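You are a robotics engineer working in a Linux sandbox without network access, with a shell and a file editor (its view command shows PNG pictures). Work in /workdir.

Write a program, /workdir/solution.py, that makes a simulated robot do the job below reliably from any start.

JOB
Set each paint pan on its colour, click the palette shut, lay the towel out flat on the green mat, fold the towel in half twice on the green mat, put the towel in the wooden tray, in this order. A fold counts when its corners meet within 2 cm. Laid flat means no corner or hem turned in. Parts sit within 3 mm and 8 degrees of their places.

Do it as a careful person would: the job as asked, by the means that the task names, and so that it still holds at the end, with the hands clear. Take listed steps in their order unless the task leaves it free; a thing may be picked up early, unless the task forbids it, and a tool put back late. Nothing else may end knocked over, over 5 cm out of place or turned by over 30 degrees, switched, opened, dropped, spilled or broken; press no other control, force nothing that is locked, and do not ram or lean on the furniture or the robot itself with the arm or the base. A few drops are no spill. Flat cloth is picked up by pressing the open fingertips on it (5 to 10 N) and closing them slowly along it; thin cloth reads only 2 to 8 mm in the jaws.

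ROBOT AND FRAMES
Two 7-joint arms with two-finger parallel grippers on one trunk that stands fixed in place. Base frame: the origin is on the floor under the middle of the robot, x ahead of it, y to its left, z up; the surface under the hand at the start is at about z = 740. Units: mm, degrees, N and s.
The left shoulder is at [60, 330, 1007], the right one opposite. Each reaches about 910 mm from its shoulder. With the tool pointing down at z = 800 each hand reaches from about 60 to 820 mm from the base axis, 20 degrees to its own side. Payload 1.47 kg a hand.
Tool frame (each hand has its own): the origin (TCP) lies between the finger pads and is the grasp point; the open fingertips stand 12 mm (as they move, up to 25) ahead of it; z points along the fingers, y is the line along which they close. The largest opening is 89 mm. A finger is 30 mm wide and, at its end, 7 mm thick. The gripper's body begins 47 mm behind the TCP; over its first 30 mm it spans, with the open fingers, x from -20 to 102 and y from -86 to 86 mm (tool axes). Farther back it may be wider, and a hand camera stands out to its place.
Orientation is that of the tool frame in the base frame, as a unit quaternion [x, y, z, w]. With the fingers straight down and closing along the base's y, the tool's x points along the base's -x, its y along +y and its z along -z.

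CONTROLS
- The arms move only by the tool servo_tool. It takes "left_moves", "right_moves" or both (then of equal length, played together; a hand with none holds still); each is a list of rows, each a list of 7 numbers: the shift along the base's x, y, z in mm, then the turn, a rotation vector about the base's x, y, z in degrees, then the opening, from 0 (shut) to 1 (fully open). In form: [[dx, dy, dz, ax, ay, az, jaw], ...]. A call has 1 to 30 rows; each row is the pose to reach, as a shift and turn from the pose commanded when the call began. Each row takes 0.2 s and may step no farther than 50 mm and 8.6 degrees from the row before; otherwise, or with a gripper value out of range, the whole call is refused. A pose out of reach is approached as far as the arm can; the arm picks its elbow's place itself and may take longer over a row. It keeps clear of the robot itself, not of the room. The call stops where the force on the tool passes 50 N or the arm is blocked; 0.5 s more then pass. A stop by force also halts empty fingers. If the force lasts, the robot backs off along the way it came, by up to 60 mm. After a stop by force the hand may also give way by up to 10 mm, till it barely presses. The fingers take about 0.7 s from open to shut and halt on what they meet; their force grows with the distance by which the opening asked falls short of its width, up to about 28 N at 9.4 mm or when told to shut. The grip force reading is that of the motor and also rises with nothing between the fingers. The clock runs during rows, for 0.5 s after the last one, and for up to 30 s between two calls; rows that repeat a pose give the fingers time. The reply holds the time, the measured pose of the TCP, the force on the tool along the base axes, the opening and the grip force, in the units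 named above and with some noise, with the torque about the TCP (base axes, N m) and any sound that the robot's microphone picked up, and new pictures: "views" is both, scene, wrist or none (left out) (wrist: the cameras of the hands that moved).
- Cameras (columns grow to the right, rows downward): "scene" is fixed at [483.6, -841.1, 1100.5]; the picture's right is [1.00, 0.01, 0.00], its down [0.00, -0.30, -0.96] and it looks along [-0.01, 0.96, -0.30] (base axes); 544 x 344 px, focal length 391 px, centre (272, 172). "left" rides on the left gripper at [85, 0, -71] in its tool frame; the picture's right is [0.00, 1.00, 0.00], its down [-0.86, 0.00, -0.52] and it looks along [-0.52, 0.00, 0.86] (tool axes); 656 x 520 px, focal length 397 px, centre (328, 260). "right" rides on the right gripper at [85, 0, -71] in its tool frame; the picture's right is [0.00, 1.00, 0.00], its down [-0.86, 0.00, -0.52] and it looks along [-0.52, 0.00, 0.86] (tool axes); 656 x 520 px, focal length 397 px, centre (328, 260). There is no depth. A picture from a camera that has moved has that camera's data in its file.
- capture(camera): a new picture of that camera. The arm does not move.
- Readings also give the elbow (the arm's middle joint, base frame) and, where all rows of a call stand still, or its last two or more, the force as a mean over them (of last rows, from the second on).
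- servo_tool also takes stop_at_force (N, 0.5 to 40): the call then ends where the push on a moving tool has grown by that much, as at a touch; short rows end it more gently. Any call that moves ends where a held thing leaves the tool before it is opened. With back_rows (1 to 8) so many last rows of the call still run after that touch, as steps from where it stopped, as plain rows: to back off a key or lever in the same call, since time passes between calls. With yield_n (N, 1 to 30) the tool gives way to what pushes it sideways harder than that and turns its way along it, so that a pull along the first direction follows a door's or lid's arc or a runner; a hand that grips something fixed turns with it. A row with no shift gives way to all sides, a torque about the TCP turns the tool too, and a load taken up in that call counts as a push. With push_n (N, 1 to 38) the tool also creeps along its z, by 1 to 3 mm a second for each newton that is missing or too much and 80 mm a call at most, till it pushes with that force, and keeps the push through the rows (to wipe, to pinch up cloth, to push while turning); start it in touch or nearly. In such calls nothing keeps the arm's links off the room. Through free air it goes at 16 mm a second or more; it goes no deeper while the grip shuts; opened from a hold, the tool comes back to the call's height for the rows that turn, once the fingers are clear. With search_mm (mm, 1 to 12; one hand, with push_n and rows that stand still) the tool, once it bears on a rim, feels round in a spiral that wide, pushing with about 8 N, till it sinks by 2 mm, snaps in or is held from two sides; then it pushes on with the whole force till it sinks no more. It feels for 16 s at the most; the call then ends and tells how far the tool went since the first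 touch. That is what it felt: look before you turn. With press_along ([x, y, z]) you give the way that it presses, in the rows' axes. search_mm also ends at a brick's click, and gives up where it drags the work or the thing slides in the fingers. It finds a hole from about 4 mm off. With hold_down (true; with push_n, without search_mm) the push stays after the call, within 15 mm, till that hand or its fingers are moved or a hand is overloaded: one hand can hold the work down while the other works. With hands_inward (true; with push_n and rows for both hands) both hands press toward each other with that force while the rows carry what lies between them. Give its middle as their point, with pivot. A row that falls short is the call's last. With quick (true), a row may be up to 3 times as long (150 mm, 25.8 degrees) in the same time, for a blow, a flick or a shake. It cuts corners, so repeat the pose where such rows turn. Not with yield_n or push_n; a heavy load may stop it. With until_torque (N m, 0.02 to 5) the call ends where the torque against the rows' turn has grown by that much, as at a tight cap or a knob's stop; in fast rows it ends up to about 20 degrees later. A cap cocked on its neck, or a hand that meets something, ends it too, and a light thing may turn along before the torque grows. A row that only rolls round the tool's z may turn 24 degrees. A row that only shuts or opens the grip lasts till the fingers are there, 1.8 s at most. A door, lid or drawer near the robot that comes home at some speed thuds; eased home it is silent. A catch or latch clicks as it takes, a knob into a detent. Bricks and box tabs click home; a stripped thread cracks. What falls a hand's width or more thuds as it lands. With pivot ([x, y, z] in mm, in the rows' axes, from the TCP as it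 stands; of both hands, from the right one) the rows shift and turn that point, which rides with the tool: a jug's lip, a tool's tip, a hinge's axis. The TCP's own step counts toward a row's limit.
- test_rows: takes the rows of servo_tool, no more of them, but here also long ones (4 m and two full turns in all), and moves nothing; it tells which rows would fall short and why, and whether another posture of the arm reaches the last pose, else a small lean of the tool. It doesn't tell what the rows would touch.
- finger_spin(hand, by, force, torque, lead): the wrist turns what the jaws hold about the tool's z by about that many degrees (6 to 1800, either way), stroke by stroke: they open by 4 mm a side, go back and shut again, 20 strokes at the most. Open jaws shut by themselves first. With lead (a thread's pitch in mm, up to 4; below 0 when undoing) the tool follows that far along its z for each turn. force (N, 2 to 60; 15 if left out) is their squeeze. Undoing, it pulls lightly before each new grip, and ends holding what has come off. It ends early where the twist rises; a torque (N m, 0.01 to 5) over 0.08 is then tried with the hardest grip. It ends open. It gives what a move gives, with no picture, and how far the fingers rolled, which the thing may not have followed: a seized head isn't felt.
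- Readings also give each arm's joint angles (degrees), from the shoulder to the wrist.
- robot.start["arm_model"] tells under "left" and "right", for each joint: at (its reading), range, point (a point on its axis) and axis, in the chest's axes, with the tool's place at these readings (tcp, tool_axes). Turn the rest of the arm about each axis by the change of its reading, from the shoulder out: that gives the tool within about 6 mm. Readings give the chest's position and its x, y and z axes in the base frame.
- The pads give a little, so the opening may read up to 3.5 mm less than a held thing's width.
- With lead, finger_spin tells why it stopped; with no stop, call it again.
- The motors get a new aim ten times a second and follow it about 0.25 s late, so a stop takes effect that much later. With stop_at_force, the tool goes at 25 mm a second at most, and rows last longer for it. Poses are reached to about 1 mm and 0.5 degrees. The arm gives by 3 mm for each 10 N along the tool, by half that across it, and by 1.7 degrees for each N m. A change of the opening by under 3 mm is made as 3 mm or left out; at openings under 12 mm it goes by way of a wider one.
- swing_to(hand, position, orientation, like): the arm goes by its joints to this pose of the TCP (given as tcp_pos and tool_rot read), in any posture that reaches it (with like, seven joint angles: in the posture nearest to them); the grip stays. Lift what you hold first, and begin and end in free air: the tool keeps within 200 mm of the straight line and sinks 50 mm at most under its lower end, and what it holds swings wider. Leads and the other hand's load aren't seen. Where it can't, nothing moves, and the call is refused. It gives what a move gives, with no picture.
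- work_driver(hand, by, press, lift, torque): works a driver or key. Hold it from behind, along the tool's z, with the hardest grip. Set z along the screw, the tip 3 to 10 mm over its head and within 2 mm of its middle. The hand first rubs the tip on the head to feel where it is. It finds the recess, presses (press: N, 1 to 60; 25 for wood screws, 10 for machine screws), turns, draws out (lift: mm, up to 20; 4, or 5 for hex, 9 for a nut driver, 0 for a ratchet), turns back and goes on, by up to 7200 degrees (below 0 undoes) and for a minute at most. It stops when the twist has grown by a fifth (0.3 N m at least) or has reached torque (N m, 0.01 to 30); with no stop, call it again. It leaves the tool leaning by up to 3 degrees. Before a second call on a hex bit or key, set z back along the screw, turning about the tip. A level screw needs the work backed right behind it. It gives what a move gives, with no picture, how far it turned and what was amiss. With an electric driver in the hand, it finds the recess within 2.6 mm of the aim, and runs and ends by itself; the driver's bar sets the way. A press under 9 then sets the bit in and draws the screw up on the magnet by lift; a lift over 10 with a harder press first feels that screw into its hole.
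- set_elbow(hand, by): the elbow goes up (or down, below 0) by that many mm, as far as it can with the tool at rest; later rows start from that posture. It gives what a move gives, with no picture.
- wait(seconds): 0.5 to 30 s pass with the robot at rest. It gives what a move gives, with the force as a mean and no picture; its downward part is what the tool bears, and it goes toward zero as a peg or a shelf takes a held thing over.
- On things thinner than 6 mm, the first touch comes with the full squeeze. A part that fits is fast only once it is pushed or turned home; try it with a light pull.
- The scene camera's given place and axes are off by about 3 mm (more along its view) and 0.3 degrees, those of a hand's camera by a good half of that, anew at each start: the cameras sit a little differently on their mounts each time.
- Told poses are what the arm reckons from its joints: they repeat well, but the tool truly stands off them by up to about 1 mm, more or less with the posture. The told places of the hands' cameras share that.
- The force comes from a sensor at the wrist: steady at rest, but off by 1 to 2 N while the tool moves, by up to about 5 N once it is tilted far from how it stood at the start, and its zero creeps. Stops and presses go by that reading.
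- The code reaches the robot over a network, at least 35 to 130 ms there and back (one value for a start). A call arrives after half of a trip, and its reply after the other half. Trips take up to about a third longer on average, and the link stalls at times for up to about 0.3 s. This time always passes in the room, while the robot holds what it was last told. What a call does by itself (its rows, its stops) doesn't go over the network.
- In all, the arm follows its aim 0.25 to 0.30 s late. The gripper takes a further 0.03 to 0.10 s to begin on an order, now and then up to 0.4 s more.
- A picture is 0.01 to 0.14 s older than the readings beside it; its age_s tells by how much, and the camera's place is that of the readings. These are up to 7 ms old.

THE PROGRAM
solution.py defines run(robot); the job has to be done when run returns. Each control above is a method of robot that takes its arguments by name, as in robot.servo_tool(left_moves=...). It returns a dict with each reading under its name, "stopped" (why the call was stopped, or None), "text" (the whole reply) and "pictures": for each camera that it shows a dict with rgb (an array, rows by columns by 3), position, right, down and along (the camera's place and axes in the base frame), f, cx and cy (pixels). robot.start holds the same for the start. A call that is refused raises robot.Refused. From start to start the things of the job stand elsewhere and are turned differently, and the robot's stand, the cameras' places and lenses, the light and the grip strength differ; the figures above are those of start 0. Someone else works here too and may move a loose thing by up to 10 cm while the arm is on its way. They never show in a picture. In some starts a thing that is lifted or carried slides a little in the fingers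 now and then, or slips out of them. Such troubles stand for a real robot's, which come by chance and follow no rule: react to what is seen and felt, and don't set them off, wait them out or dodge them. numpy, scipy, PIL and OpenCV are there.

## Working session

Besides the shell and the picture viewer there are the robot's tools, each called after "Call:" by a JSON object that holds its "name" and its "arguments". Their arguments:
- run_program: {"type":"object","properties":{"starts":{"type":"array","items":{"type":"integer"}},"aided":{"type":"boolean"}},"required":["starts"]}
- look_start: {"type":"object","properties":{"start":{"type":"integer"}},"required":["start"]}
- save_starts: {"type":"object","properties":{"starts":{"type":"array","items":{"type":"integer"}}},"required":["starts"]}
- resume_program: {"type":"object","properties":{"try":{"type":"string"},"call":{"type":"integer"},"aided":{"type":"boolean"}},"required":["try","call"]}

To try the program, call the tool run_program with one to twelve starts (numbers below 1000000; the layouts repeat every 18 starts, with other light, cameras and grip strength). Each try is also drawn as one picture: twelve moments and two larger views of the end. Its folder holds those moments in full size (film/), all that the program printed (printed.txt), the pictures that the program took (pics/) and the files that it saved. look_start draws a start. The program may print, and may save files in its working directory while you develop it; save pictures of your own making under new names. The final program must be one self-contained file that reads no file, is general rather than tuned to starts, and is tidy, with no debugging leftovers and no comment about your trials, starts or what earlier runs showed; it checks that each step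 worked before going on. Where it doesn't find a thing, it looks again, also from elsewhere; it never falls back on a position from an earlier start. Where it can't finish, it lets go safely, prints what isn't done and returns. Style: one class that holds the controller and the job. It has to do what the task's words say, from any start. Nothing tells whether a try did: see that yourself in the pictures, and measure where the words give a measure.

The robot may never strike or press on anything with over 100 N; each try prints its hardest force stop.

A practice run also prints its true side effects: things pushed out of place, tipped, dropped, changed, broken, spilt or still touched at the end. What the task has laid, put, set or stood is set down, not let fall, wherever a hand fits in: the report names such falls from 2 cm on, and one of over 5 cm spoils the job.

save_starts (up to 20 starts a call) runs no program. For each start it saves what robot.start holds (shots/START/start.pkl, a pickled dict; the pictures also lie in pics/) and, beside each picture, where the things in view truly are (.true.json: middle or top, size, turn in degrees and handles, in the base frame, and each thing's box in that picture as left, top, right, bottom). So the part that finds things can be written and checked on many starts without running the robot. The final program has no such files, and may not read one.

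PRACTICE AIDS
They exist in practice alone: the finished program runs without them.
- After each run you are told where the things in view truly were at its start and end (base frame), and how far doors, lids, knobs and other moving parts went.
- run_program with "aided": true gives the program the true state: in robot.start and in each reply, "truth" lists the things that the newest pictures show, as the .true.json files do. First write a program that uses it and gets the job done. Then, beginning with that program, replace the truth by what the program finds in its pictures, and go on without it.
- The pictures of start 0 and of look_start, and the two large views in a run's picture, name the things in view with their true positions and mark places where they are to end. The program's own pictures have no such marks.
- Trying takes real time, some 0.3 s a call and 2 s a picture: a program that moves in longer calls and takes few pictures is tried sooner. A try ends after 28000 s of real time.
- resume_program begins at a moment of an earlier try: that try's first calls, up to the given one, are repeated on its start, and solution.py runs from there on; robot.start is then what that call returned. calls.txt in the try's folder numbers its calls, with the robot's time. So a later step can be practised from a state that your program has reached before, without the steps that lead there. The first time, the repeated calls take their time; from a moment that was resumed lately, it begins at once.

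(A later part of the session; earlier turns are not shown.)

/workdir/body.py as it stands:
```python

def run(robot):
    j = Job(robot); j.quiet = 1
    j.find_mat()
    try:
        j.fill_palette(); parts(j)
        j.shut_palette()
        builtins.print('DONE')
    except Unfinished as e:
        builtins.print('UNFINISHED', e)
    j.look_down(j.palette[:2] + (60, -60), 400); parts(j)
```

```bash
cd /workdir && cat mk.sh && wc -l p*.py dev.py body.py tmp/head_fold.py && cat p0_head.py p1_ctl.py
```

```text
#!/bin/bash
cd /workdir; cat p0_head.py p1_ctl.py $(ls p2_*.py 2>/dev/null) p3_towel.py $(ls p4_*.py 2>/dev/null) dev.py body.py > solution.py; python3 -m py_compile solution.py; date
  184 p0_head.py
  166 p1_ctl.py
  411 p2_paints.py
  254 p3_towel.py
   50 dev.py
   11 body.py
  123 tmp/head_fold.py
 1199 total
"""Fill and shut a paint palette, then spread, fold and put away a towel."""
import cv2
import numpy as np
from scipy import ndimage, optimize
from scipy.spatial.transform import Rotation as Rot

HANDS = ('left', 'right')
OTHER = {'left': 'right', 'right': 'left'}
SIDE = {'left': 1.0, 'right': -1.0}
SHOULDER = {'left': np.array([60.0, 330.0, 1007.0]), 'right': np.array([60.0, -330.0, 1007.0])}
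FULL = 88.8                                      # largest opening of the jaws
EYE = np.array([85.0, 0.0, -71.0])               # hand camera in the tool frame
GAZE = np.array([-0.515, 0.0, 0.857])            # and the way it looks
WELLS, PITCH = 7, 23.0                           # the palette's row of wells
WELL, FRAME, FRAME_TOP = (21.0, 32.0), (167.0, 41.0), 11.0
PAN_LENGTH, PAN_TOP, PAN_SEAT = 30.0, 15.0, 5.0   # a pan, and the height of a well's floor
SLAB = (16.4, 27.2)                              # the paint in it
LID, LID_TOP = (176.0, 50.0), 19.5
TRAY, TRAY_TOP = (250.0, 195.0), 25.0
TOWEL = (400.0, 300.0)
UP = np.array([0.0, 0.0, 1.0])


class Unfinished(Exception):
    """A step of the job could not be done."""


class Mishap(Exception):
    """A try at a step went wrong; the step can be begun again."""


def vec(*values):
    return np.array(values, float)


def unit(v):
    v = np.asarray(v, float)
    return v / max(np.linalg.norm(v), 1e-9)


def dist(a, b):
    return float(np.linalg.norm(np.asarray(a, float) - b))


def heading(v):
    return float(np.degrees(np.arctan2(v[1], v[0])))


def way(deg):
    return vec(np.cos(np.radians(deg)), np.sin(np.radians(deg)))


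def wrap(deg, period=360.0):
    return (deg + period / 2) % period - period / 2


def disc(radius):
    return cv2.getStructuringElement(cv2.MORPH_ELLIPSE, (2 * radius + 1, 2 * radius + 1))


def opened(mask, radius):
    return cv2.morphologyEx(mask.astype(np.uint8), cv2.MORPH_OPEN, disc(radius)) > 0


def closed(mask, radius):
    return cv2.morphologyEx(mask.astype(np.uint8), cv2.MORPH_CLOSE, disc(radius)) > 0


def grown(mask, radius):
    return cv2.dilate(mask.astype(np.uint8), disc(radius)) > 0


def largest(mask):
    labels, count = ndimage.label(mask)
    if count == 0:
        return mask
    return labels == 1 + np.argmax(np.bincount(labels.ravel())[1:])


def axes(pose):
    """Tool axes of a pose [x, y, z, yaw of the camera's side, lean along x, lean along y, opening]."""
    lean = Rot.from_rotvec([pose[5], -pose[4], 0], degrees=True)
    return (lean * Rot.from_euler('z', pose[3], degrees=True)).as_matrix() @ np.diag([1.0, -1.0, -1.0])


def ahead(opening):
    """How far the fingertips stand ahead of the TCP; they swing on a link as they close."""
    return np.sqrt(55.0 ** 2 - (opening / 2 - 8.9) ** 2) - 30.0


def project(pic, points):
    d = np.asarray(points, float) - pic['position']
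    depth = np.maximum(d @ pic['along'], 1.0)
    return np.stack([pic['cx'] + pic['f'] * (d @ pic['right']) / depth,
                     pic['cy'] + pic['f'] * (d @ pic['down']) / depth], -1)


def on_plane(pic, pixels, z):
    px = np.asarray(pixels, float)
    ray = (pic['along'] + (px[..., :1] - pic['cx']) / pic['f'] * pic['right']
           + (px[..., 1:] - pic['cy']) / pic['f'] * pic['down'])
    return (pic['position'] + ray * (z - pic['position'][2]) / ray[..., 2:])[..., :2]


def plan_view(pic, low, high, z, cell=1.0):
    """The picture as it falls on the level plane z: colours, where it is valid, and each cell's place."""
    x, y = np.meshgrid(np.arange(low[0], high[0], cell), np.arange(low[1], high[1], cell), indexing='ij')
    px = project(pic, np.dstack([x, y, np.full_like(x, z)])).astype(np.float32) - 0.5
    rgb = cv2.remap(pic['rgb'].astype(np.float32), px, None, cv2.INTER_LINEAR)
    seen = cv2.remap(pic['clear'].astype(np.uint8), px, None, cv2.INTER_NEAREST) > 0
    return rgb, seen, np.dstack([x, y])


def chroma(rgb):
    """Log ratios of green to red and of green to blue, which shade leaves alone."""
    log = np.log(np.asarray(rgb, np.float32) + 6.0)
    return np.stack([log[..., 1] - log[..., 0], log[..., 1] - log[..., 2]], -1)


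def placed(place, points):
    """Points given in the frame of a thing that stands at place = (x, y, yaw)."""
    points = np.asarray(points, float)
    return place[:2] + points[..., :1] * way(place[2]) + points[..., 1:] * way(place[2] + 90)


def border(size, middle=(0.0, 0.0), gap=1.0):
    """Points along a rectangle's sides, each with its outward normal."""
    rows = []
    for k in (0, 1):
        half = size[1 - k] / 2 - 1.5
        for run in np.linspace(-half, half, int(2 * half / gap) + 1):
            for sign in (-1, 1):
                rows.append([*np.roll([sign * size[k] / 2, run], k) + middle, *np.roll([sign, 0], k)])
    return np.array(rows, float)


def fit_edges(pic, inside, edges, guess, z, slack=(4.0, 6.0), depth=0.7, wall=0.0):
    """The place near guess where a thing's top edges lie best on the picture, and how well they do (0 to 1).

    inside is a picture that falls by about 1 across an edge. Where a side is in view, its edge counts less;
    for a thing of one colour, wall is the height of that side, and its lower edge is taken.
    """
    inside = np.where(pic['clear'], inside, np.nan).astype(np.float32)
    outward = placed(vec(0, 0, guess[2]), edges[:, 2:])
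    facing = ((pic['position'][:2] - placed(guess, edges[:, :2])) * outward).sum(1)
    weight = np.where(facing > 0.1 * (pic['position'][2] - z), 1.0 if wall else 0.35, 1.0)
    level = (z - wall * (facing > 0))[:, None]
    probes = np.stack([edges[:, :2] - depth * edges[:, 2:], edges[:, :2] + depth * edges[:, 2:]])
    best, shift, turn = np.array(guess, float), *slack
    for count in (int(shift / depth) + 1, 2, 2, 2):
        grid = np.stack(np.meshgrid(*[np.linspace(-shift, shift, 2 * count + 1)] * 2), -1).reshape(-1, 2)
        found = []
        for yaw in best[2] + np.unique(np.linspace(-turn, turn, 7 if count > 2 else 5)):
            xy = placed(vec(*best[:2], yaw), probes)[:, None] + grid[:, None]
            px = project(pic, np.concatenate([xy, level + 0 * xy[..., :1]], -1)).astype(np.float32) - 0.5
            inner, outer = (cv2.remap(inside, p, None, cv2.INTER_LINEAR, borderValue=np.nan) for p in px)
            counts = np.isfinite(inner - outer) * weight
            score = (np.tanh(np.nan_to_num(inner - outer)) * counts).sum(1) / (counts.sum(1) + 12)
            found.append((score.max(), *(best[:2] + grid[score.argmax()]), yaw))
        score, *best = max(found)
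        best, shift, turn = np.array(best), shift / count, turn / 2.5
    return best, score


def colour_at(pic, place, size, z):
    """The median colour of a level rectangle."""
    grid = np.stack(np.meshgrid(*(np.linspace(-s / 2, s / 2, 9) for s in size)), -1)
    px = project(pic, np.dstack([placed(place, grid), np.full((9, 9), z)])).astype(np.float32) - 0.5
    return np.median(cv2.remap(pic['rgb'], px, None, cv2.INTER_LINEAR).reshape(-1, 3), axis=0)


def boxes(mask, xy, size, slack):
    """The places of those patches of a plan view's mask that are rectangles of about this size."""
    labels, _ = ndimage.label(mask)
    cell = dist(xy[0, 0], xy[0, 1])
    found = []
    for k in np.nonzero(np.bincount(labels.ravel())[1:] * cell ** 2 > 0.5 * (size[0] - slack) * (size[1] - slack))[0]:
        points = xy[labels == k + 1].astype(np.float32)
        middle, sides, yaw = cv2.minAreaRect(points)
        if (sides[0] > sides[1]) != (size[0] > size[1]):
            sides, yaw = sides[::-1], yaw + 90
        if max(abs(np.subtract(sides, size))) < slack and len(points) * cell ** 2 > 0.7 * sides[0] * sides[1]:
            found.append(vec(*middle, yaw))
    return found
class Job:
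    def __init__(self, robot):
        self.robot = robot
        self.state = robot.start
        self.cmd = {hand: self.measured(hand) for hand in HANDS}
        for pose in self.cmd.values():
            pose[6] *= pose[6] > 12
        self.table = 740.0
        self.mat = self.palette = None
        self.facing, self.heard = {}, ''
        self.sunk = {hand: 0.0 for hand in HANDS}
        self.filled, self.taken, self.gripped, self.bias = 0, None, PAN_LENGTH, vec(0, 0)

    # ------------------------------------------------------------------ moving

    def measured(self, hand):
        frame = Rot.from_quat(self.state[hand + '_tool_rot']).as_matrix()
        place = np.array(self.state[hand + '_tcp_pos'], float)
        lean = unit(frame[:2, 2]) * np.degrees(np.arccos(np.clip(-frame[2, 2], -1, 1)))
        side = Rot.from_rotvec([lean[1], -lean[0], 0], degrees=True).inv().apply(frame[:, 0])
        guess = heading(place - SHOULDER[hand]) + SIDE[hand] * self.state[hand + '_joint angles'][6]
        return vec(*place, guess + wrap(heading(side) - guess), *lean, self.opening(hand))

    def opening(self, hand):
        return float(self.state[hand + '_opening'])

    def force(self, hand):
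        return np.array(self.state.get(hand + '_mean force', self.state[hand + '_wrist_force']), float)

    def tips(self, hand):
        pose = self.cmd[hand]
        return pose[:3] + axes(pose)[:, 2] * ahead(pose[6])

    @staticmethod
    def reaches(hand, pose):
        along = axes(pose)[:, 2]
        wrist = pose[:3] - 247 * along - SHOULDER[hand]
        return np.linalg.norm(wrist - 76 * unit(wrist - along * (wrist @ along))) < 634

    @staticmethod
    def easy_yaw(hand, xy, yaw):
        """Of the two turns that close along the same line, the one farther from the wrist's stops."""
        out = heading(np.asarray(xy[:2]) - SHOULDER[hand][:2])
        return out + wrap(yaw - out, 180)

    def pose(self, hand, xy, z, yaw=None, jaw=None, lean=(0, 0), give=None):
        """The pose with the fingertips at xy, z. Where reach is short, the tool leans along give."""
        yaw = self.cmd[hand][3] if yaw is None else yaw
        jaw = self.cmd[hand][6] if jaw is None else jaw
        out = unit(np.asarray(xy[:2]) - SHOULDER[hand][:2])
        give = out if give is None else unit(give) * np.sign(out @ give)
        pose = vec(0, 0, 0, yaw, *lean, jaw)
        for _ in range(80):
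            pose[:3] = vec(xy[0], xy[1], z) - axes(pose)[:, 2] * ahead(jaw)
            if self.reaches(hand, pose):
                break
            pose[4:6] += give
        return pose

    def viewpoint(self, hand, eye, target, yaw=0.0, jaw=FULL, above=10.0):
        """The pose whose camera, near eye, has target some degrees above the picture's middle."""
        gaze = Rot.from_euler('y', above, degrees=True).apply(GAZE)
        eye, pose = np.array(eye, float), vec(0, 0, 0, yaw, 0, 0, jaw)
        for _ in range(60):
            for _ in range(8):
                pose[4:6] += np.degrees(unit(target - eye) - axes(pose) @ gaze)[:2]
            pose[:3] = eye - axes(pose) @ EYE
            if self.reaches(hand, pose):
                break
            eye += 8 * unit(SHOULDER[hand] - eye)
        return pose

    def call(self, name, **args):
        self.state = getattr(self.robot, name)(**args)
        self.heard += ' '.join(line for line in self.state['text'].split('\n') if line.startswith('heard'))
        return self.state

    def move(self, ways, step=48.0, views=None, **options):
        """Take each hand through its list of poses; tells whether all of them got to the end."""
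        ways = {hand: np.atleast_2d(np.array(poses, float)) for hand, poses in ways.items()}
        count = max(len(poses) for poses in ways.values())
        last = {hand: self.cmd[hand] for hand in ways}
        path = {hand: [] for hand in ways}
        for k, length in enumerate(np.broadcast_to(step, count)):
            goal = {hand: poses[min(k, len(poses) - 1)] for hand, poses in ways.items()}
            rows = max(max(dist(goal[h][:3], last[h][:3]) / length, dist(goal[h][3:6], last[h][3:6]) / 8.0)
                       for h in ways)
            rows = max(1, int(np.ceil(rows - 1e-6)))
            for hand in ways:
                path[hand] += list(np.linspace(last[hand], goal[hand], rows + 1)[1:])
            last = goal
        while True:
            size = min(30, *(len(poses) for poses in path.values()))
            while any(dist(p[3:6], self.cmd[h][3:6]) > 170 for h in path for p in path[h][:size]):
                size -= 1
            part = {hand: poses[:size] for hand, poses in path.items()}
            path = {hand: poses[size:] for hand, poses in path.items()}
            final = not any(len(poses) for poses in path.values())
            if not self.play(part, **options, **({'views': views} if views and final else {})):
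                return False
            if final:
                return True

    def play(self, part, **options):
        rows = {}
        for hand, poses in part.items():
            back = axes(self.cmd[hand]).T
            rows[hand + '_moves'] = [
                [float(v) for v in (*(p[:3] - self.cmd[hand][:3]),
                                    *Rot.from_matrix(axes(p) @ back).as_rotvec(degrees=True),
                                    np.clip(p[6] / FULL, 0, 1))] for p in poses]
        reply = self.call('servo_tool', **rows, **options)
        whole = not reply['stopped'] and 'out of reach' not in reply['text']
        for hand, poses in part.items():
            self.cmd[hand] = poses[-1].copy()
            if not whole or 'push_n' in options:
                self.cmd[hand][:6] = self.measured(hand)[:6]
        return whole

    def untwist(self, hand):
        """With the hand high in free air, bring the elbow back into the arm's plane."""
        joints = self.state[hand + '_joint angles']
        if abs(joints[2]) > 40:
            out = heading(self.cmd[hand][:2] - SHOULDER[hand][:2])
            try:
                self.call('swing_to', hand=hand, position=self.state[hand + '_tcp_pos'],
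                          orientation=self.state[hand + '_tool_rot'], like=[out, 0, 0, 110, 0, 70, joints[6]])
            except self.robot.Refused:
                return
            self.cmd[hand][:6] = self.measured(hand)[:6]

    def shifted(self, hand, dx=0.0, dy=0.0, dz=0.0, jaw=None):
        pose = self.cmd[hand] + vec(dx, dy, dz, 0, 0, 0, 0)
        pose[6] = pose[6] if jaw is None else jaw
        return pose

    def pause(self, hands, rows=2, views=None):
        self.move({hand: [self.cmd[hand]] * rows for hand in hands}, views=views)

    # ------------------------------------------------------------------ seeing

    def picture(self, hand):
        """The hand camera's picture from where the hand is now, with its own fingers masked."""
        pictures = self.state.get('pictures') or {}
        pic = dict(pictures[hand] if hand in pictures else self.robot.capture(camera=hand)['pictures'][hand])
        for key in ('position', 'right', 'down', 'along'):
            pic[key] = np.array(pic[key], float)
        pic['position'] += self.sunk[hand] * pic['along']
        pic['clear'] = self.finger_mask(pic, self.opening(hand))
        return pic

    @staticmethod
    def finger_mask(pic, opening):
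        lens = dict(pic, position=EYE, right=vec(0, 1, 0), down=np.cross(GAZE, [0, 1, 0]), along=GAZE)
        clear = np.ones(pic['rgb'].shape[:2], np.uint8)
        half, end = opening / 2, ahead(opening)
        for sign in (-1, 1):
            for solid in ([(16, half - 1, end + 1), (16, half + 8, end + 1), (16, half - 1, end - 50), (16, half + 8, end - 50)],
                          [(16, half, end - 19), (16, half + 12, end - 19), (16, half, end - 50), (16, half + 13, end - 50)],
                          [(15, half + 2, end - 42), (15, half + 18, end - 44), (15, 14, -66), (15, 42, -66)]):
                points = [(s * x, sign * y, z) for x, y, z in solid for s in (-1, 1)]
                cv2.fillConvexPoly(clear, cv2.convexHull(project(lens, points).astype(np.int32)), 0)
        clear[[0, -1]] = 0
        clear[:, [0, -1]] = 0
        return clear > 0
```

```bash
cd /workdir && cat p3_towel.py tmp/head_fold.py dev.py body.py
```

```text
    # ------------------------------------------------------------------ the mat and the towel on it

    @staticmethod
    def green(rgb):
        """Where a plan view shows the mat, grid lines included."""
        tint = chroma(cv2.blur(rgb, (3, 3)))
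        sure = (tint[..., 0] > 0.25) & (tint[..., 0] < 0.65) & (tint[..., 1] > 0.0) & (tint[..., 1] < 0.3)
        u, v = np.median(tint[sure], axis=0) if sure.sum() > 300 else (0.42, 0.12)
        mat = (tint[..., 0] > 0.55 * u) & (tint[..., 1] > v - 0.17)
        return ~opened(~mat, 2)

    def find_mat(self):
        for eye in ((450, 280, 1270), (450, 180, 1270), (450, 400, 1270)):
            self.move({'left': self.viewpoint('left', eye, vec(eye[0] + 30, eye[1], self.table), above=0)},
                      views='wrist')
            rgb, seen, xy = plan_view(self.picture('left'), (100, -400), (950, 900), self.table + 2, 2.0)
            mat = largest(opened(self.green(rgb) & seen, 8))
            if mat.sum() < 100:
                continue
            box = cv2.minAreaRect(xy[mat].astype(np.float32))
            if min(box[1]) > 560 and max(box[1]) < 650:
                self.mat = cv2.boxPoints(box).astype(float)
                self.mat_low, self.mat_high = self.mat.min(0), self.mat.max(0)
                self.cloth_z = self.table + 2.0
                self.move({'left': self.pose('left', (420, 520), self.table + 330, 0)})
                return
        raise Unfinished('the green mat was not found')

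    def on_mat(self, xy, margin):
        inside = np.ones(xy.shape[:-1], bool)
        middle = self.mat.mean(0)
        for a, b in zip(self.mat, np.roll(self.mat, 1, 0)):
            inside &= (xy - a) @ unit(middle - (a + b) / 2) > margin
        return inside

    def cloth_view(self, hand, low=None, high=None, lift=2.0):
        """Cloth seen on the mat from a hand: its mask, the mask of bare mat, and each cell's place."""
        low, high = (self.mat_low, self.mat_high) if low is None else (low, high)
        rgb, seen, xy = plan_view(self.picture(hand), low, high, self.cloth_z + lift)
        seen &= self.on_mat(xy, 5)
        green = self.green(rgb)
        cloth = largest(closed(opened(seen & ~green, 3), 2))
        cloth = ndimage.binary_fill_holes(cloth)
        self.show(rgb, cloth, seen)
        return cloth, seen & ~cloth, xy

    @staticmethod
    def corner_at(cloth, xy, point):
        """The way into the cloth at a point of its outline, and the angle that the outline makes there."""
        near = cloth & (np.linalg.norm(xy - point, axis=-1) < 45)
        return unit(xy[near].mean(0) - point), 360.0 * near.sum() / (np.pi * 45 ** 2)

    def points_of(self, cloth, bare, xy):
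        """The pointed places of the cloth's outline that have bare mat round them, sharpest first."""
        known = (cloth | bare).astype(np.float32)
        window = disc(40).astype(np.float32)
        angle = 360 * cv2.filter2D(cloth.astype(np.float32), -1, window, borderType=cv2.BORDER_CONSTANT) / window.sum()
        clear = cv2.erode(known, disc(6), borderValue=0) > 0
        rim = cloth & grown(bare, 1) & clear & (angle < 135)
        found = []
        for k in np.argsort(angle[rim]):
            point = xy[rim][k]
            if all(dist(point, other[0]) > 60 for other in found):
                found.append((point, *self.corner_at(cloth, xy, point)))
        return found

    @staticmethod
    def outline(cloth, xy):
        """The four-sided figure that fits the cloth's edge, and how far the edge strays from it."""
        if cloth.sum() < 5000:
            return None, np.inf
        contour = max(cv2.findContours(cloth.astype(np.uint8), cv2.RETR_EXTERNAL, cv2.CHAIN_APPROX_NONE)[0], key=len)
        edge = xy[contour[:, 0, 1], contour[:, 0, 0]]
        quad = cv2.boxPoints(cv2.minAreaRect(edge.astype(np.float32))).astype(float)
        for band in (25, 10, 5):
            lines = []
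            for a, b in zip(quad, np.roll(quad, -1, 0)):
                along = unit(b - a)
                run, off = (edge - a) @ along, (edge - a) @ (along[1], -along[0])
                near = edge[(abs(off) < band) & (run > 15) & (run < dist(a, b) - 15)]
                if len(near) < 40:
                    return quad, np.inf
                lines.append(cv2.fitLine(near.astype(np.float32), cv2.DIST_L1, 0, 0.01, 0.01).ravel())
            quad = np.array([p[2:] + p[:2] * np.linalg.solve(np.stack([p[:2], -q[:2]], 1), q[2:] - p[2:])[0]
                             for p, q in zip(np.roll(lines, 1, 0), lines)], float)
        stray = max(abs(cv2.pointPolygonTest(quad.astype(np.float32), tuple(map(float, p)), True)) for p in edge[::3])
        stray = max(stray, *(np.linalg.norm(edge - corner, axis=1).min() for corner in quad))
        middle = quad.mean(0)
        return np.array(sorted(quad, key=lambda p: heading(p - middle))), stray

    def survey(self, middle):
        self.move({'left': self.viewpoint('left', vec(middle[0] - 60, middle[1], self.cloth_z + 470),
                                          vec(*middle, self.cloth_z)),
                   'right': self.pose('right', (420, self.mat_low[1] - 230), 980, -45)}, views='wrist')
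        return self.cloth_view('left')

    # ------------------------------------------------------------------ handling cloth

    def flush(self, hand, point, z, yaw, jaw):
        """The pose that has both fingertips on the level z."""
        pose = self.pose(hand, point, z, yaw, jaw, give=way(yaw))
        pose[2] += 15 * abs(axes(pose)[2, 0])
        return pose

    def pinch(self, grips, span=46.0, z=None, press=8.0):
        """Press the open fingertips on the cloth on both sides of a point and close them slowly along it."""
        level = {hand: self.cloth_z if z is None else z for hand in grips}

        def pose(hand, jaw, height=0.0, rub=0.0):
            point, yaw = grips[hand]
            return self.flush(hand, point + rub * way(yaw), level[hand] + height, yaw, jaw)

        self.move({hand: [pose(hand, span, 50), pose(hand, span, 14), pose(hand, span, 5)] + [pose(hand, span)] * 3
                   for hand in grips}, step=[48] + [30] * 5)
        for hand in grips:
            level[hand] -= np.clip(0.3 * (press - self.force(hand)[2]), -6, 6)
        jaws = (*np.linspace(span, 13, int(span / 9)), 0, 0, 0)
        self.move({hand: [pose(hand, jaw, rub=0.6 * (-1) ** k) for k, jaw in enumerate(jaws)] for hand in grips})

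    def slide(self, strokes, press=4.0):
        """Press the shut fingertips on the cloth and draw it along, from the first point of a stroke to the second."""
        level = {hand: self.cloth_z for hand in strokes}
        yaws = {hand: self.easy_yaw(hand, a, heading(b - a) + 90) for hand, (a, b) in strokes.items()}
        if len(strokes) == 2:
            yaws = {hand: SIDE[hand] * 90 + wrap(yaw - 90, 180) for hand, yaw in yaws.items()}
        leans = {hand: max((self.pose(hand, p, self.cloth_z, yaws[hand], 0)[4:6] for p in stroke), key=np.linalg.norm)
                 for hand, stroke in strokes.items()}

        def pose(hand, end, height=0.0):
            pose = self.pose(hand, strokes[hand][end], level[hand] + height, yaws[hand], 0, leans[hand])
            pose[2] += abs(axes(pose)[2, :2]) @ (15, 7)
            return pose

        self.move({hand: [pose(hand, 0, 60), pose(hand, 0, 14), pose(hand, 0, 5)] + [pose(hand, 0)] * 3
                   for hand in strokes}, step=[48] + [30] * 5)
        for hand in strokes:
            level[hand] -= np.clip(0.3 * (press - self.force(hand)[2]), -6, 4)
        self.move({hand: [pose(hand, 0), pose(hand, 1), pose(hand, 1), pose(hand, 1, 45)] for hand in strokes},
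                  step=[16, 16, 16, 30])

    def carry(self, ways, **options):
        """Move with cloth in the shut jaws, and make sure that it is still there."""
        self.move(ways, **options)
        if any(self.cmd[hand][6] == 0 and self.opening(hand) < 0.7 for hand in ways):
            raise Mishap('the towel slipped out')

    def let_go(self, hands, jaw=44.0):
        self.move({hand: [self.shifted(hand, dz=1.5, jaw=jaw), self.shifted(hand, dz=3, jaw=jaw),
                          self.shifted(hand, dz=70, jaw=jaw)] for hand in hands}, step=36)

    def take_corner(self, hand, point, inward):
        """Look at a corner from close by and pinch a pleat across it, well clear of its tip."""
        yaw = self.easy_yaw(hand, point, heading(inward) + 90)
        self.move({hand: self.flush(hand, point + 30 * inward, self.cloth_z + 90, yaw, 46)}, views='wrist')
        found = [p for p in self.points_of(*self.cloth_view(hand, point - 130, point + 130)) if dist(p[0], point) < 60]
        print('corner', hand, point.round(), inward.round(2), found)
        if not found:
            raise Mishap('the corner is not where it was seen')
        point, inward, _ = min(found, key=lambda p: dist(p[0], point))
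        yaw += wrap(heading(inward) + 90 - yaw, 180)
        self.pinch({hand: (point + 44 * inward, yaw)})
        self.facing[hand] = wrap(yaw - heading(inward))
        self.carry({hand: self.shifted(hand, dz=40)})

    def trail(self, hand):
        """Hang the towel from one hand and draw its lowest tip out on the mat; returns the tip and the way in."""
        free, side = OTHER[hand], SIDE[hand]
        start = vec(self.mat_low[0] + 240, max(self.mat_low[1], -80) + (30 if hand == 'left' else 250))
        top = 510.0
        if self.cmd[free][6] == 0:
            self.carry({hand: self.pose(hand, start, self.cloth_z + 400),
                        free: self.pose(free, start - (0, side * 190), self.cloth_z + 270)})
            self.move({free: self.shifted(free, jaw=FULL)})
        watch = self.viewpoint(free, vec(start[0] - 30, start[1] - side * 310, self.cloth_z + 400),
                               vec(start[0], start[1] + side * 90, self.cloth_z), above=0)
        self.carry({hand: [self.pose(hand, start, self.cloth_z + top)] * 4, free: watch}, views='wrist')
        cloth, bare, xy = self.cloth_view(free)
        eye = self.picture(free)['position']
        length = 300.0
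        if cloth.sum() > 300:
            seen_at = xy[cloth][np.argmax(-side * xy[cloth][:, 1])]
            share = (start[1] - eye[1]) / (seen_at[1] - eye[1])
            length = float(np.clip(top - (eye[2] - self.cloth_z) * (1 - share), 200, 480))
        print('length', length)
        for _ in range(3):
            path = [(0, 25), (70, -20), (230, -160), (280, -170)]
            self.carry({hand: [self.pose(hand, start + (0, side * s), self.cloth_z + max(length + h, 50))
                               for s, h in path]}, step=40)
            cloth, bare, xy = self.cloth_view(free)
            if cloth.sum() > 300:
                tip = xy[cloth][np.argmax(-side * xy[cloth][:, 1])]
                print('tip', tip, self.tips(hand), self.corner_at(cloth, xy, tip))
                if side * (self.tips(hand)[1] - tip[1]) > 170:
                    return tip, self.corner_at(cloth, xy, tip)[0]
            self.carry({hand: self.pose(hand, start, self.cloth_z + length + 25)})
            length -= 70
        raise Mishap('no corner of the towel came to lie on the mat')

    def abreast(self, right, span, height, inward):
        """Poses of both hands side by side, each turned so that the cloth leaves it the given way."""
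        poses = {}
        for hand in HANDS:
            point = right + (0, span * (hand == 'left'))
            out = heading(point - SHOULDER[hand][:2])
            yaw = out + wrap(inward * -SIDE[hand] + self.facing[hand] - out)
            poses[hand] = self.pose(hand, point, self.cloth_z + height, yaw)
        return poses

    def stretch(self, right, span, height, inward):
        """Raise both hands and part them until the cloth between them is taut; returns their distance."""
        while span < 450:
            self.carry({hand: [pose] * 3 for hand, pose in self.abreast(right, span, height, inward).items()})
            pull = (self.force('right') - self.force('left'))[1] / 2
            print('stretch', span, pull)
            if pull > 0.6:
                return span - min(3 * pull, 8)
            span += 10 if pull > 0.3 else 16
        return span

    def lay(self, right, span, drop, inward):
        """Lay the sheet that hangs between the hands down so that it trails from them the given way."""
        back = np.sign(way(inward)[0] + 1e-3 * (inward < 90) - 1e-3 * (inward >= 90))
        path = [(drop + 85, drop + 30), (drop - 35, drop - 45), (70, 55), (15, 25), (0, 5)]
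        poses = [self.abreast(right + (back * s, 0), span, h, inward) for s, h in path]
        self.carry({hand: [pose[hand] for pose in poses] for hand in HANDS}, step=36)

    # ------------------------------------------------------------------ spreading the towel

    def spread(self, hand):
        """From any hold on the towel: find two opposite corners, then a long hem, and lay the towel down by it."""
        y = max(self.mat_low[1] + 75, 20)
        for turn in range(5):
            self.take_corner(OTHER[hand], *self.trail(hand))
            hand = OTHER[hand]
            if turn:
                span = self.stretch(vec(290, y), 300, 275, 90)
                if span > 335:
                    break
        else:
            raise Mishap('no two opposite corners were found')
        self.lay(vec(600, y), span, 235, 90)
        self.let_go(['left'])
        self.move({'left': self.viewpoint('left', vec(420, y + 260, self.cloth_z + 470), vec(480, y + 260, self.cloth_z))},
                  views='wrist')
        points = [p for p in self.points_of(*self.cloth_view('left')) if p[0][0] < 480 and 270 < dist(p[0], (600, y)) < 420]
        print(points)
        if not points:
            raise Mishap('the corner at the end of the long hem is hidden')
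        self.take_corner('left', *max(points, key=lambda p: dist(p[0], (600, y)))[:2])
        self.carry({'left': self.pose('left', (540, y + 270), 900), 'right': self.pose('right', (600, y), 900)})
        span = self.stretch(vec(650, y), 270, 310, 45)
        self.lay(vec(305, y), span, 260, 45)
        self.let_go(HANDS)
        return y
UP = vec(0, 0, 1)
def way3(a): return vec(*way(a), 0)
def aimed(tip, z, x, jaw, near):
    lean = unit(z[:2]) * np.degrees(np.arccos(np.clip(-z[2], -1, 1)))
    side = Rot.from_rotvec([lean[1], -lean[0], 0], degrees=True).inv().apply(x)
    return vec(*(tip - z * ahead(jaw)), near + wrap(heading(side) - near), *lean, jaw)
def cs(d): return np.cos(np.radians(d)), np.sin(np.radians(d))
def hem_frame(a, th, ph):
    u, n = way3(a), way3(a + 90)
    c, s = cs(th); w, m = c * u - s * UP, s * u + c * UP
    c, s = cs(ph)
    return w, c * n - s * m, s * n + c * m
def ends(O, a, th, ph, bS=0, bC=0, span=105, deep=4):
    w, h, m = hem_frame(a, th, ph)
    c, s = cs(bS); R = aimed(O, c * h - s * m, w, 0, a)
    c, s = cs(bC); L = aimed(O + span * h + deep * w, c * w - s * m, -h, 0, a - 45)
    return {'right': R, 'left': L}

def fold1(j, q, A, ang=15):
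    R, L = (q[0] + q[1]) / 2, (q[2] + q[3]) / 2
    u = unit(L - R)
    a0 = heading(u)
    R, L = R + 16 * u, L - 16 * u
    j.pinch({'right': (R, a0), 'left': (L, a0)})
    half = dist(R, L) / 2 + 1.5
    mid = (R + L) / 2
    def both(c, ang, h, lean=0):
        u = way(ang)
        return {k: j.pose(k, c + SIDE[k] * half * u, j.cloth_z + h, ang, lean=lean * way(ang + 90), give=way(ang + 90)) for k in HANDS}
    n = way(ang + 90)
    S = A + half * way(ang)
    def go(P, **kw):
        j.carry({h: [p[h] for p in P] for h in HANDS}, views='scene', **kw)
        gaps3(j)
    go([both(mid, a0, 60), both(mid, a0, 155), both(mid, a0, 155)] + [both(S + 165 * n, ang, 155, 25)] * 3, step=30)
    go([both(S + 130 * n, ang, 120, 25), both(S + 35 * n, ang, 30, 30), both(S, ang, 9, 30)], step=22)
    j.let_go(['left'], 22)


def handover(j, A, a, H=100, ph=45, th=20, at=78):
    u, n = way3(a), way3(a + 90)
    O = vec(*A, 742) + 22 * u + H * UP
    w, h, m = hem_frame(a, th, ph)
    hem = O - 16 * w + at * h
    w2, h2, m2 = hem_frame(a, 32, ph)
    def C(depth, jaw, up=0):
        return aimed(hem + up * UP + (depth + ahead(jaw) - ahead(0)) * w2, w2, -h2, jaw, a - 90)
    S = aimed(O, h, w, 0, a)
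    j.move({'left': [j.pose('left', A + 250 * way(a + 90) + 120 * way(a), 930, a - 45, 50), j.pose('left', A + 170 * way(a + 90), 880, a - 60, 50), C(-55, 50, 15)],
            'right': [S]})
    j.move({'left': [C(-45, 50)] * 3}, views='both'); gaps3(j)
    print('hem', hem.round(), [((c - O) @ np.array([w, h, m]).T).round() for c in j.T])
    snap(j, 'left', 'a', hem, 200)
    j.move({'left': [C(20, 50), C(20, 50), C(20, 25), C(20, 0), C(20, 0)]}, step=25, views='wrist')
    snap(j, 'left', 'c', hem, 200)
    inleft(j)
    o = j.shifted('right', jaw=16); b = vec(*-h, 0, 0, 0, 0)
    j.move({'right': [o, o + 35 * b, j.pose('right', A + (40, -110), 930, 0, 16)]}, step=[30, 30, 48], views='wrist')
    inleft(j)
    return j.tips('left')
def inleft(j):
    Fl = axes(j.cmd['left']); print('in left', [((c - j.tips('left')) @ Fl).round() for c in j.T])
def page(j, a, G, ph=45):
    u, n = way3(a), way3(a + 90)
    base = vec(*G[:2], 742)
    def C(s, z, th, ph=0, side=0):
        w, h, m = hem_frame(a, th, ph)
        return aimed(base + s * u + side * n + z * UP, w, -h, 0, a - 90)
    def go(P, tag, **kw):
        j.carry({'left': P}, views='both', **kw); gaps3(j); inleft(j)
        print('B', [((c - base) @ np.array([u, n, UP]).T).round() for c in j.T])
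        snap(j, 'left', tag, j.tips('left'), 200)
    side = 22
    go([C(0, 70, 38, 0, side), C(0, 130, 60, 0, side), C(15, 185, 80, 0, side), C(80, 178, 85, 0, side)], 'd', step=24)
    T = (j.T - base) @ np.array([u, n, UP]).T
    order = np.argsort(T[:, 2]); B = T[order[:2]].mean(0); top = T[order[2:]].mean(0)
    s1 = B[0] - 10; side = B[1] - 50
    print('aim', s1, side)
    go([C(s1 - 90, 135, 110, 0, side), C(s1 - 25, 70, 125, 0, side), C(s1, 15, 132, 0, side)], 'e', step=20)
    o = j.shifted('left', jaw=13); back = -vec(*unit(o[4:6]), 0, 0, 0, 0, 0); up = vec(0, 0, 1, 0, 0, 0, 0)
    j.move({'left': [o, o, o + 22 * back + 12 * up, j.pose('left', base[:2] + s1 * u[:2], 860, jaw=13)]}, step=[20, 20, 15, 40])

def packet(j, middle, a):
    cloth, bare, xy = j.survey(middle); gaps3(j)
    u, n = way(a), way(a + 90)
    p = xy[cloth]
    box = cv2.minAreaRect(p.astype(np.float32))
    a = a + wrap(box[2] - a, 90); u, n = way(a), way(a + 90)
    s, t = p @ u, p @ n
    mid = (np.percentile(t, 2) + np.percentile(t, 98)) / 2
    s0 = s[abs(t - mid) < 15].min()
    print('packet', a, np.ptp(s), np.ptp(t), s0, mid)
    return s0 * u + mid * n, a
def transport(j, P, a, tray):
    u = way(a)
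    yaw = j.easy_yaw('right', P, a + 90)
    inner = P + 27 * u
    def B(jaw, z, rub=0):
        tilt = np.degrees(np.arctan2(3, 48))
        return j.pose('right', inner - jaw / 2 * u + rub * way(a + 90), 742 + z + 3 - 3 * (jaw / 2 + 3.5) / 48, yaw, jaw, lean=-tilt * u * -1)
    j.move({'right': [B(44, 80), B(44, 25), B(44, 8)] + [B(44, 0)] * 3, 'left': j.pose('left', (450, 450), 1000, 0)}, step=[48] + [30] * 5, views='wrist')
    snap(j, 'right', 'p', j.tips('right'), 200)
    z = -np.clip(0.3 * (3 - j.force('right')[2]), -4, 2)
    j.move({'right': [B(jaw, z, 0.6 * (-1) ** k) for k, jaw in enumerate((44, 36, 28, 20, 13, 0, 0, 0))]}, views='wrist'); gaps3(j)
    snap(j, 'right', 'q', j.tips('right'), 200)
    L = 130.0
    T0, T1 = inner + L * u, vec(tray[0], tray[1] + 140)
    k = dist(T0, T1) / 2.6
    t = np.linspace(0, 1, 9)[:, None]
    c = [T0, T0 - k * u, T1 + (0, k), T1]
    tail = (1 - t) ** 3 * c[0] + 3 * (1 - t) ** 2 * t * c[1] + 3 * (1 - t) * t ** 2 * c[2] + t ** 3 * c[3]
    tan = (1 - t) ** 2 * (c[1] - c[0]) + 2 * (1 - t) * t * (c[2] - c[1]) + t ** 2 * (c[3] - c[2])
    def G(xy, z, b, lean):
        return j.pose('right', xy, 742 + z, yaw + wrap(b - a), 0, lean=lean * way(b))
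    Pp = [G(p + L * unit(d), min(60, 20 + 20 * i), heading(-d), min(40, 10 + 12 * i)) for i, (p, d) in enumerate(zip(tail, tan))]
    print(np.round(Pp).tolist())
    j.carry({'right': Pp}, step=36, views='both'); gaps3(j)
    end = vec(tray[0], tray[1] - 78)
    j.carry({'right': [G(end + (0, 50), 50, 90, 40), G(end, 22, 90, 35), G(end, 15, 90, 35)]}, step=24, views='both'); gaps3(j)
    o = j.shifted('right', jaw=16); b = vec(0, -1, 0, 0, 0, 0, 0); up = vec(0, 0, 1, 0, 0, 0, 0)
    j.move({'right': [o, o, o + 18 * b + 22 * up, o + 45 * b + 90 * up]}, step=[20, 20, 15, 40])
    j.move({'right': j.viewpoint('right', vec(tray[0] + 20, tray[1], 1080), vec(*tray, 745), above=0)}, views='wrist'); gaps3(j)
    snap(j, 'right', 'r', vec(*tray, 745), 180)

import time, pickle, builtins
LOG = open('log.txt', 'w') if __import__('os').getcwd().count('runs') else None
def print(*a, **k): builtins.print(*a, **k, file=LOG, flush=True)
def show(self, rgb, mask, seen=None):
    im = np.clip(rgb[:, :, ::-1], 0, 255).astype(np.uint8).copy()
    if seen is not None: im[~seen] //= 2
    cs, _ = cv2.findContours(mask.astype(np.uint8), cv2.RETR_LIST, cv2.CHAIN_APPROX_NONE)
    cv2.drawContours(im, cs, -1, (0, 0, 255), 1)
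    self.shown = getattr(self, 'shown', 0) + 1
    cv2.imwrite(f'v{self.shown:02d}_{self.ncall}.png', im[::-1, ::-1])
def truth(r):
    for t in r.get('truth', []):
        if t['name'] == 'towel':
            print('    TOWEL', np.array(t['own_corners'], int).tolist(), t['lies_open'], t['top_z'])
            return np.array(t['own_corners'])
def call(self, name, **kw):
    t = time.time(); c0 = self.state['clock']
    self.state = r = getattr(self.robot, name)(**kw)
    self.ncall += 1
    self.heard += ' '.join(line for line in self.state['text'].split('\n') if line.startswith('heard'))
    notes = [l[:70] for l in r['text'].split('\n') if not l.startswith(('left_', 'right_', 'chest', 'clock', 'left joints', 'right joints'))]
    print(f"[{self.ncall} {name[:5]} t={r['clock']} +{r['clock']-c0:.1f} real {time.time()-t:.0f}]", *[f"{h[0]} {' '.join(f'{v:g}' for v in self.measured(h).round(1))} F{np.round(self.force(h),1).tolist()} g{r[h+'_finger_force']:.0f} q{[int(r[h+'_joint angles'][i]) for i in (0,1,2,6)]}".replace(', ',',') for h in HANDS if h + '_moves' in kw or kw.get('hand') == h], *notes)
    if r.get('pictures') and not getattr(self, 'quiet', 0): self.T = truth(r)
    return r
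Job.show = show; Job.call = call; Job.ncall = 0
def known_mat(j, cx, cy):
    j.mat = np.array([[-1, -1], [-1, 1], [1, 1], [1, -1]]) * 300.0 + (cx, cy)
    j.mat_low, j.mat_high = j.mat.min(0), j.mat.max(0); j.cloth_z = 742.0
def gaps(j):
    T = j.T[:, :2]
    print('   GAPS', [round(dist(T[a], T[b])) for a, b in ((0, 3), (1, 2), (0, 1), (2, 3), (0, 2), (1, 3))])
def snap(j, hand, tag, target, r=110, flip=False):
    pic = j.picture(hand)
    u, v = project(pic, target).astype(int)
    im = cv2.copyMakeBorder(pic['rgb'][:, :, ::-1].copy(), 300, 300, 300, 300, 0)
    im = im[v + 300 - r:v + 300 + r, u + 300 - int(1.3 * r):u + 300 + int(1.3 * r)]
    cv2.imwrite(f's_{tag}.png', im[::-1, ::-1] if flip else im)
def rep(j, tag, u, n):
    print('   UN', tag, (j.T[:, :2] @ u).round().astype(int).tolist(), (j.T[:, :2] @ n).round().astype(int).tolist(), j.T[:, 2].astype(int).tolist())
def halves(j, q):
    order = np.argsort(q @ way(45))
    return q[order[:2]].mean(0), q[order[2:]].mean(0)
def gaps3(j):
    T = j.T
    print('   GAPS3', [round(dist(T[a], T[b])) for a, b in ((0, 3), (1, 2), (0, 1), (2, 3), (0, 2), (1, 3))])

def parts(j):
    for t in j.state.get('truth', []):
        if t['name'] in ('paint pan', 'palette lid', 'pocket palette'): print('   TRUE', t['name'], t['centre'], t['yaw'], t['tilt'], t['foot_top_z'])

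def run(robot):
    j = Job(robot); j.quiet = 1
    j.find_mat()
    try:
        j.fill_palette(); parts(j)
        j.shut_palette()
        builtins.print('DONE')
    except Unfinished as e:
        builtins.print('UNFINISHED', e)
    j.look_down(j.palette[:2] + (60, -60), 400); parts(j)
```

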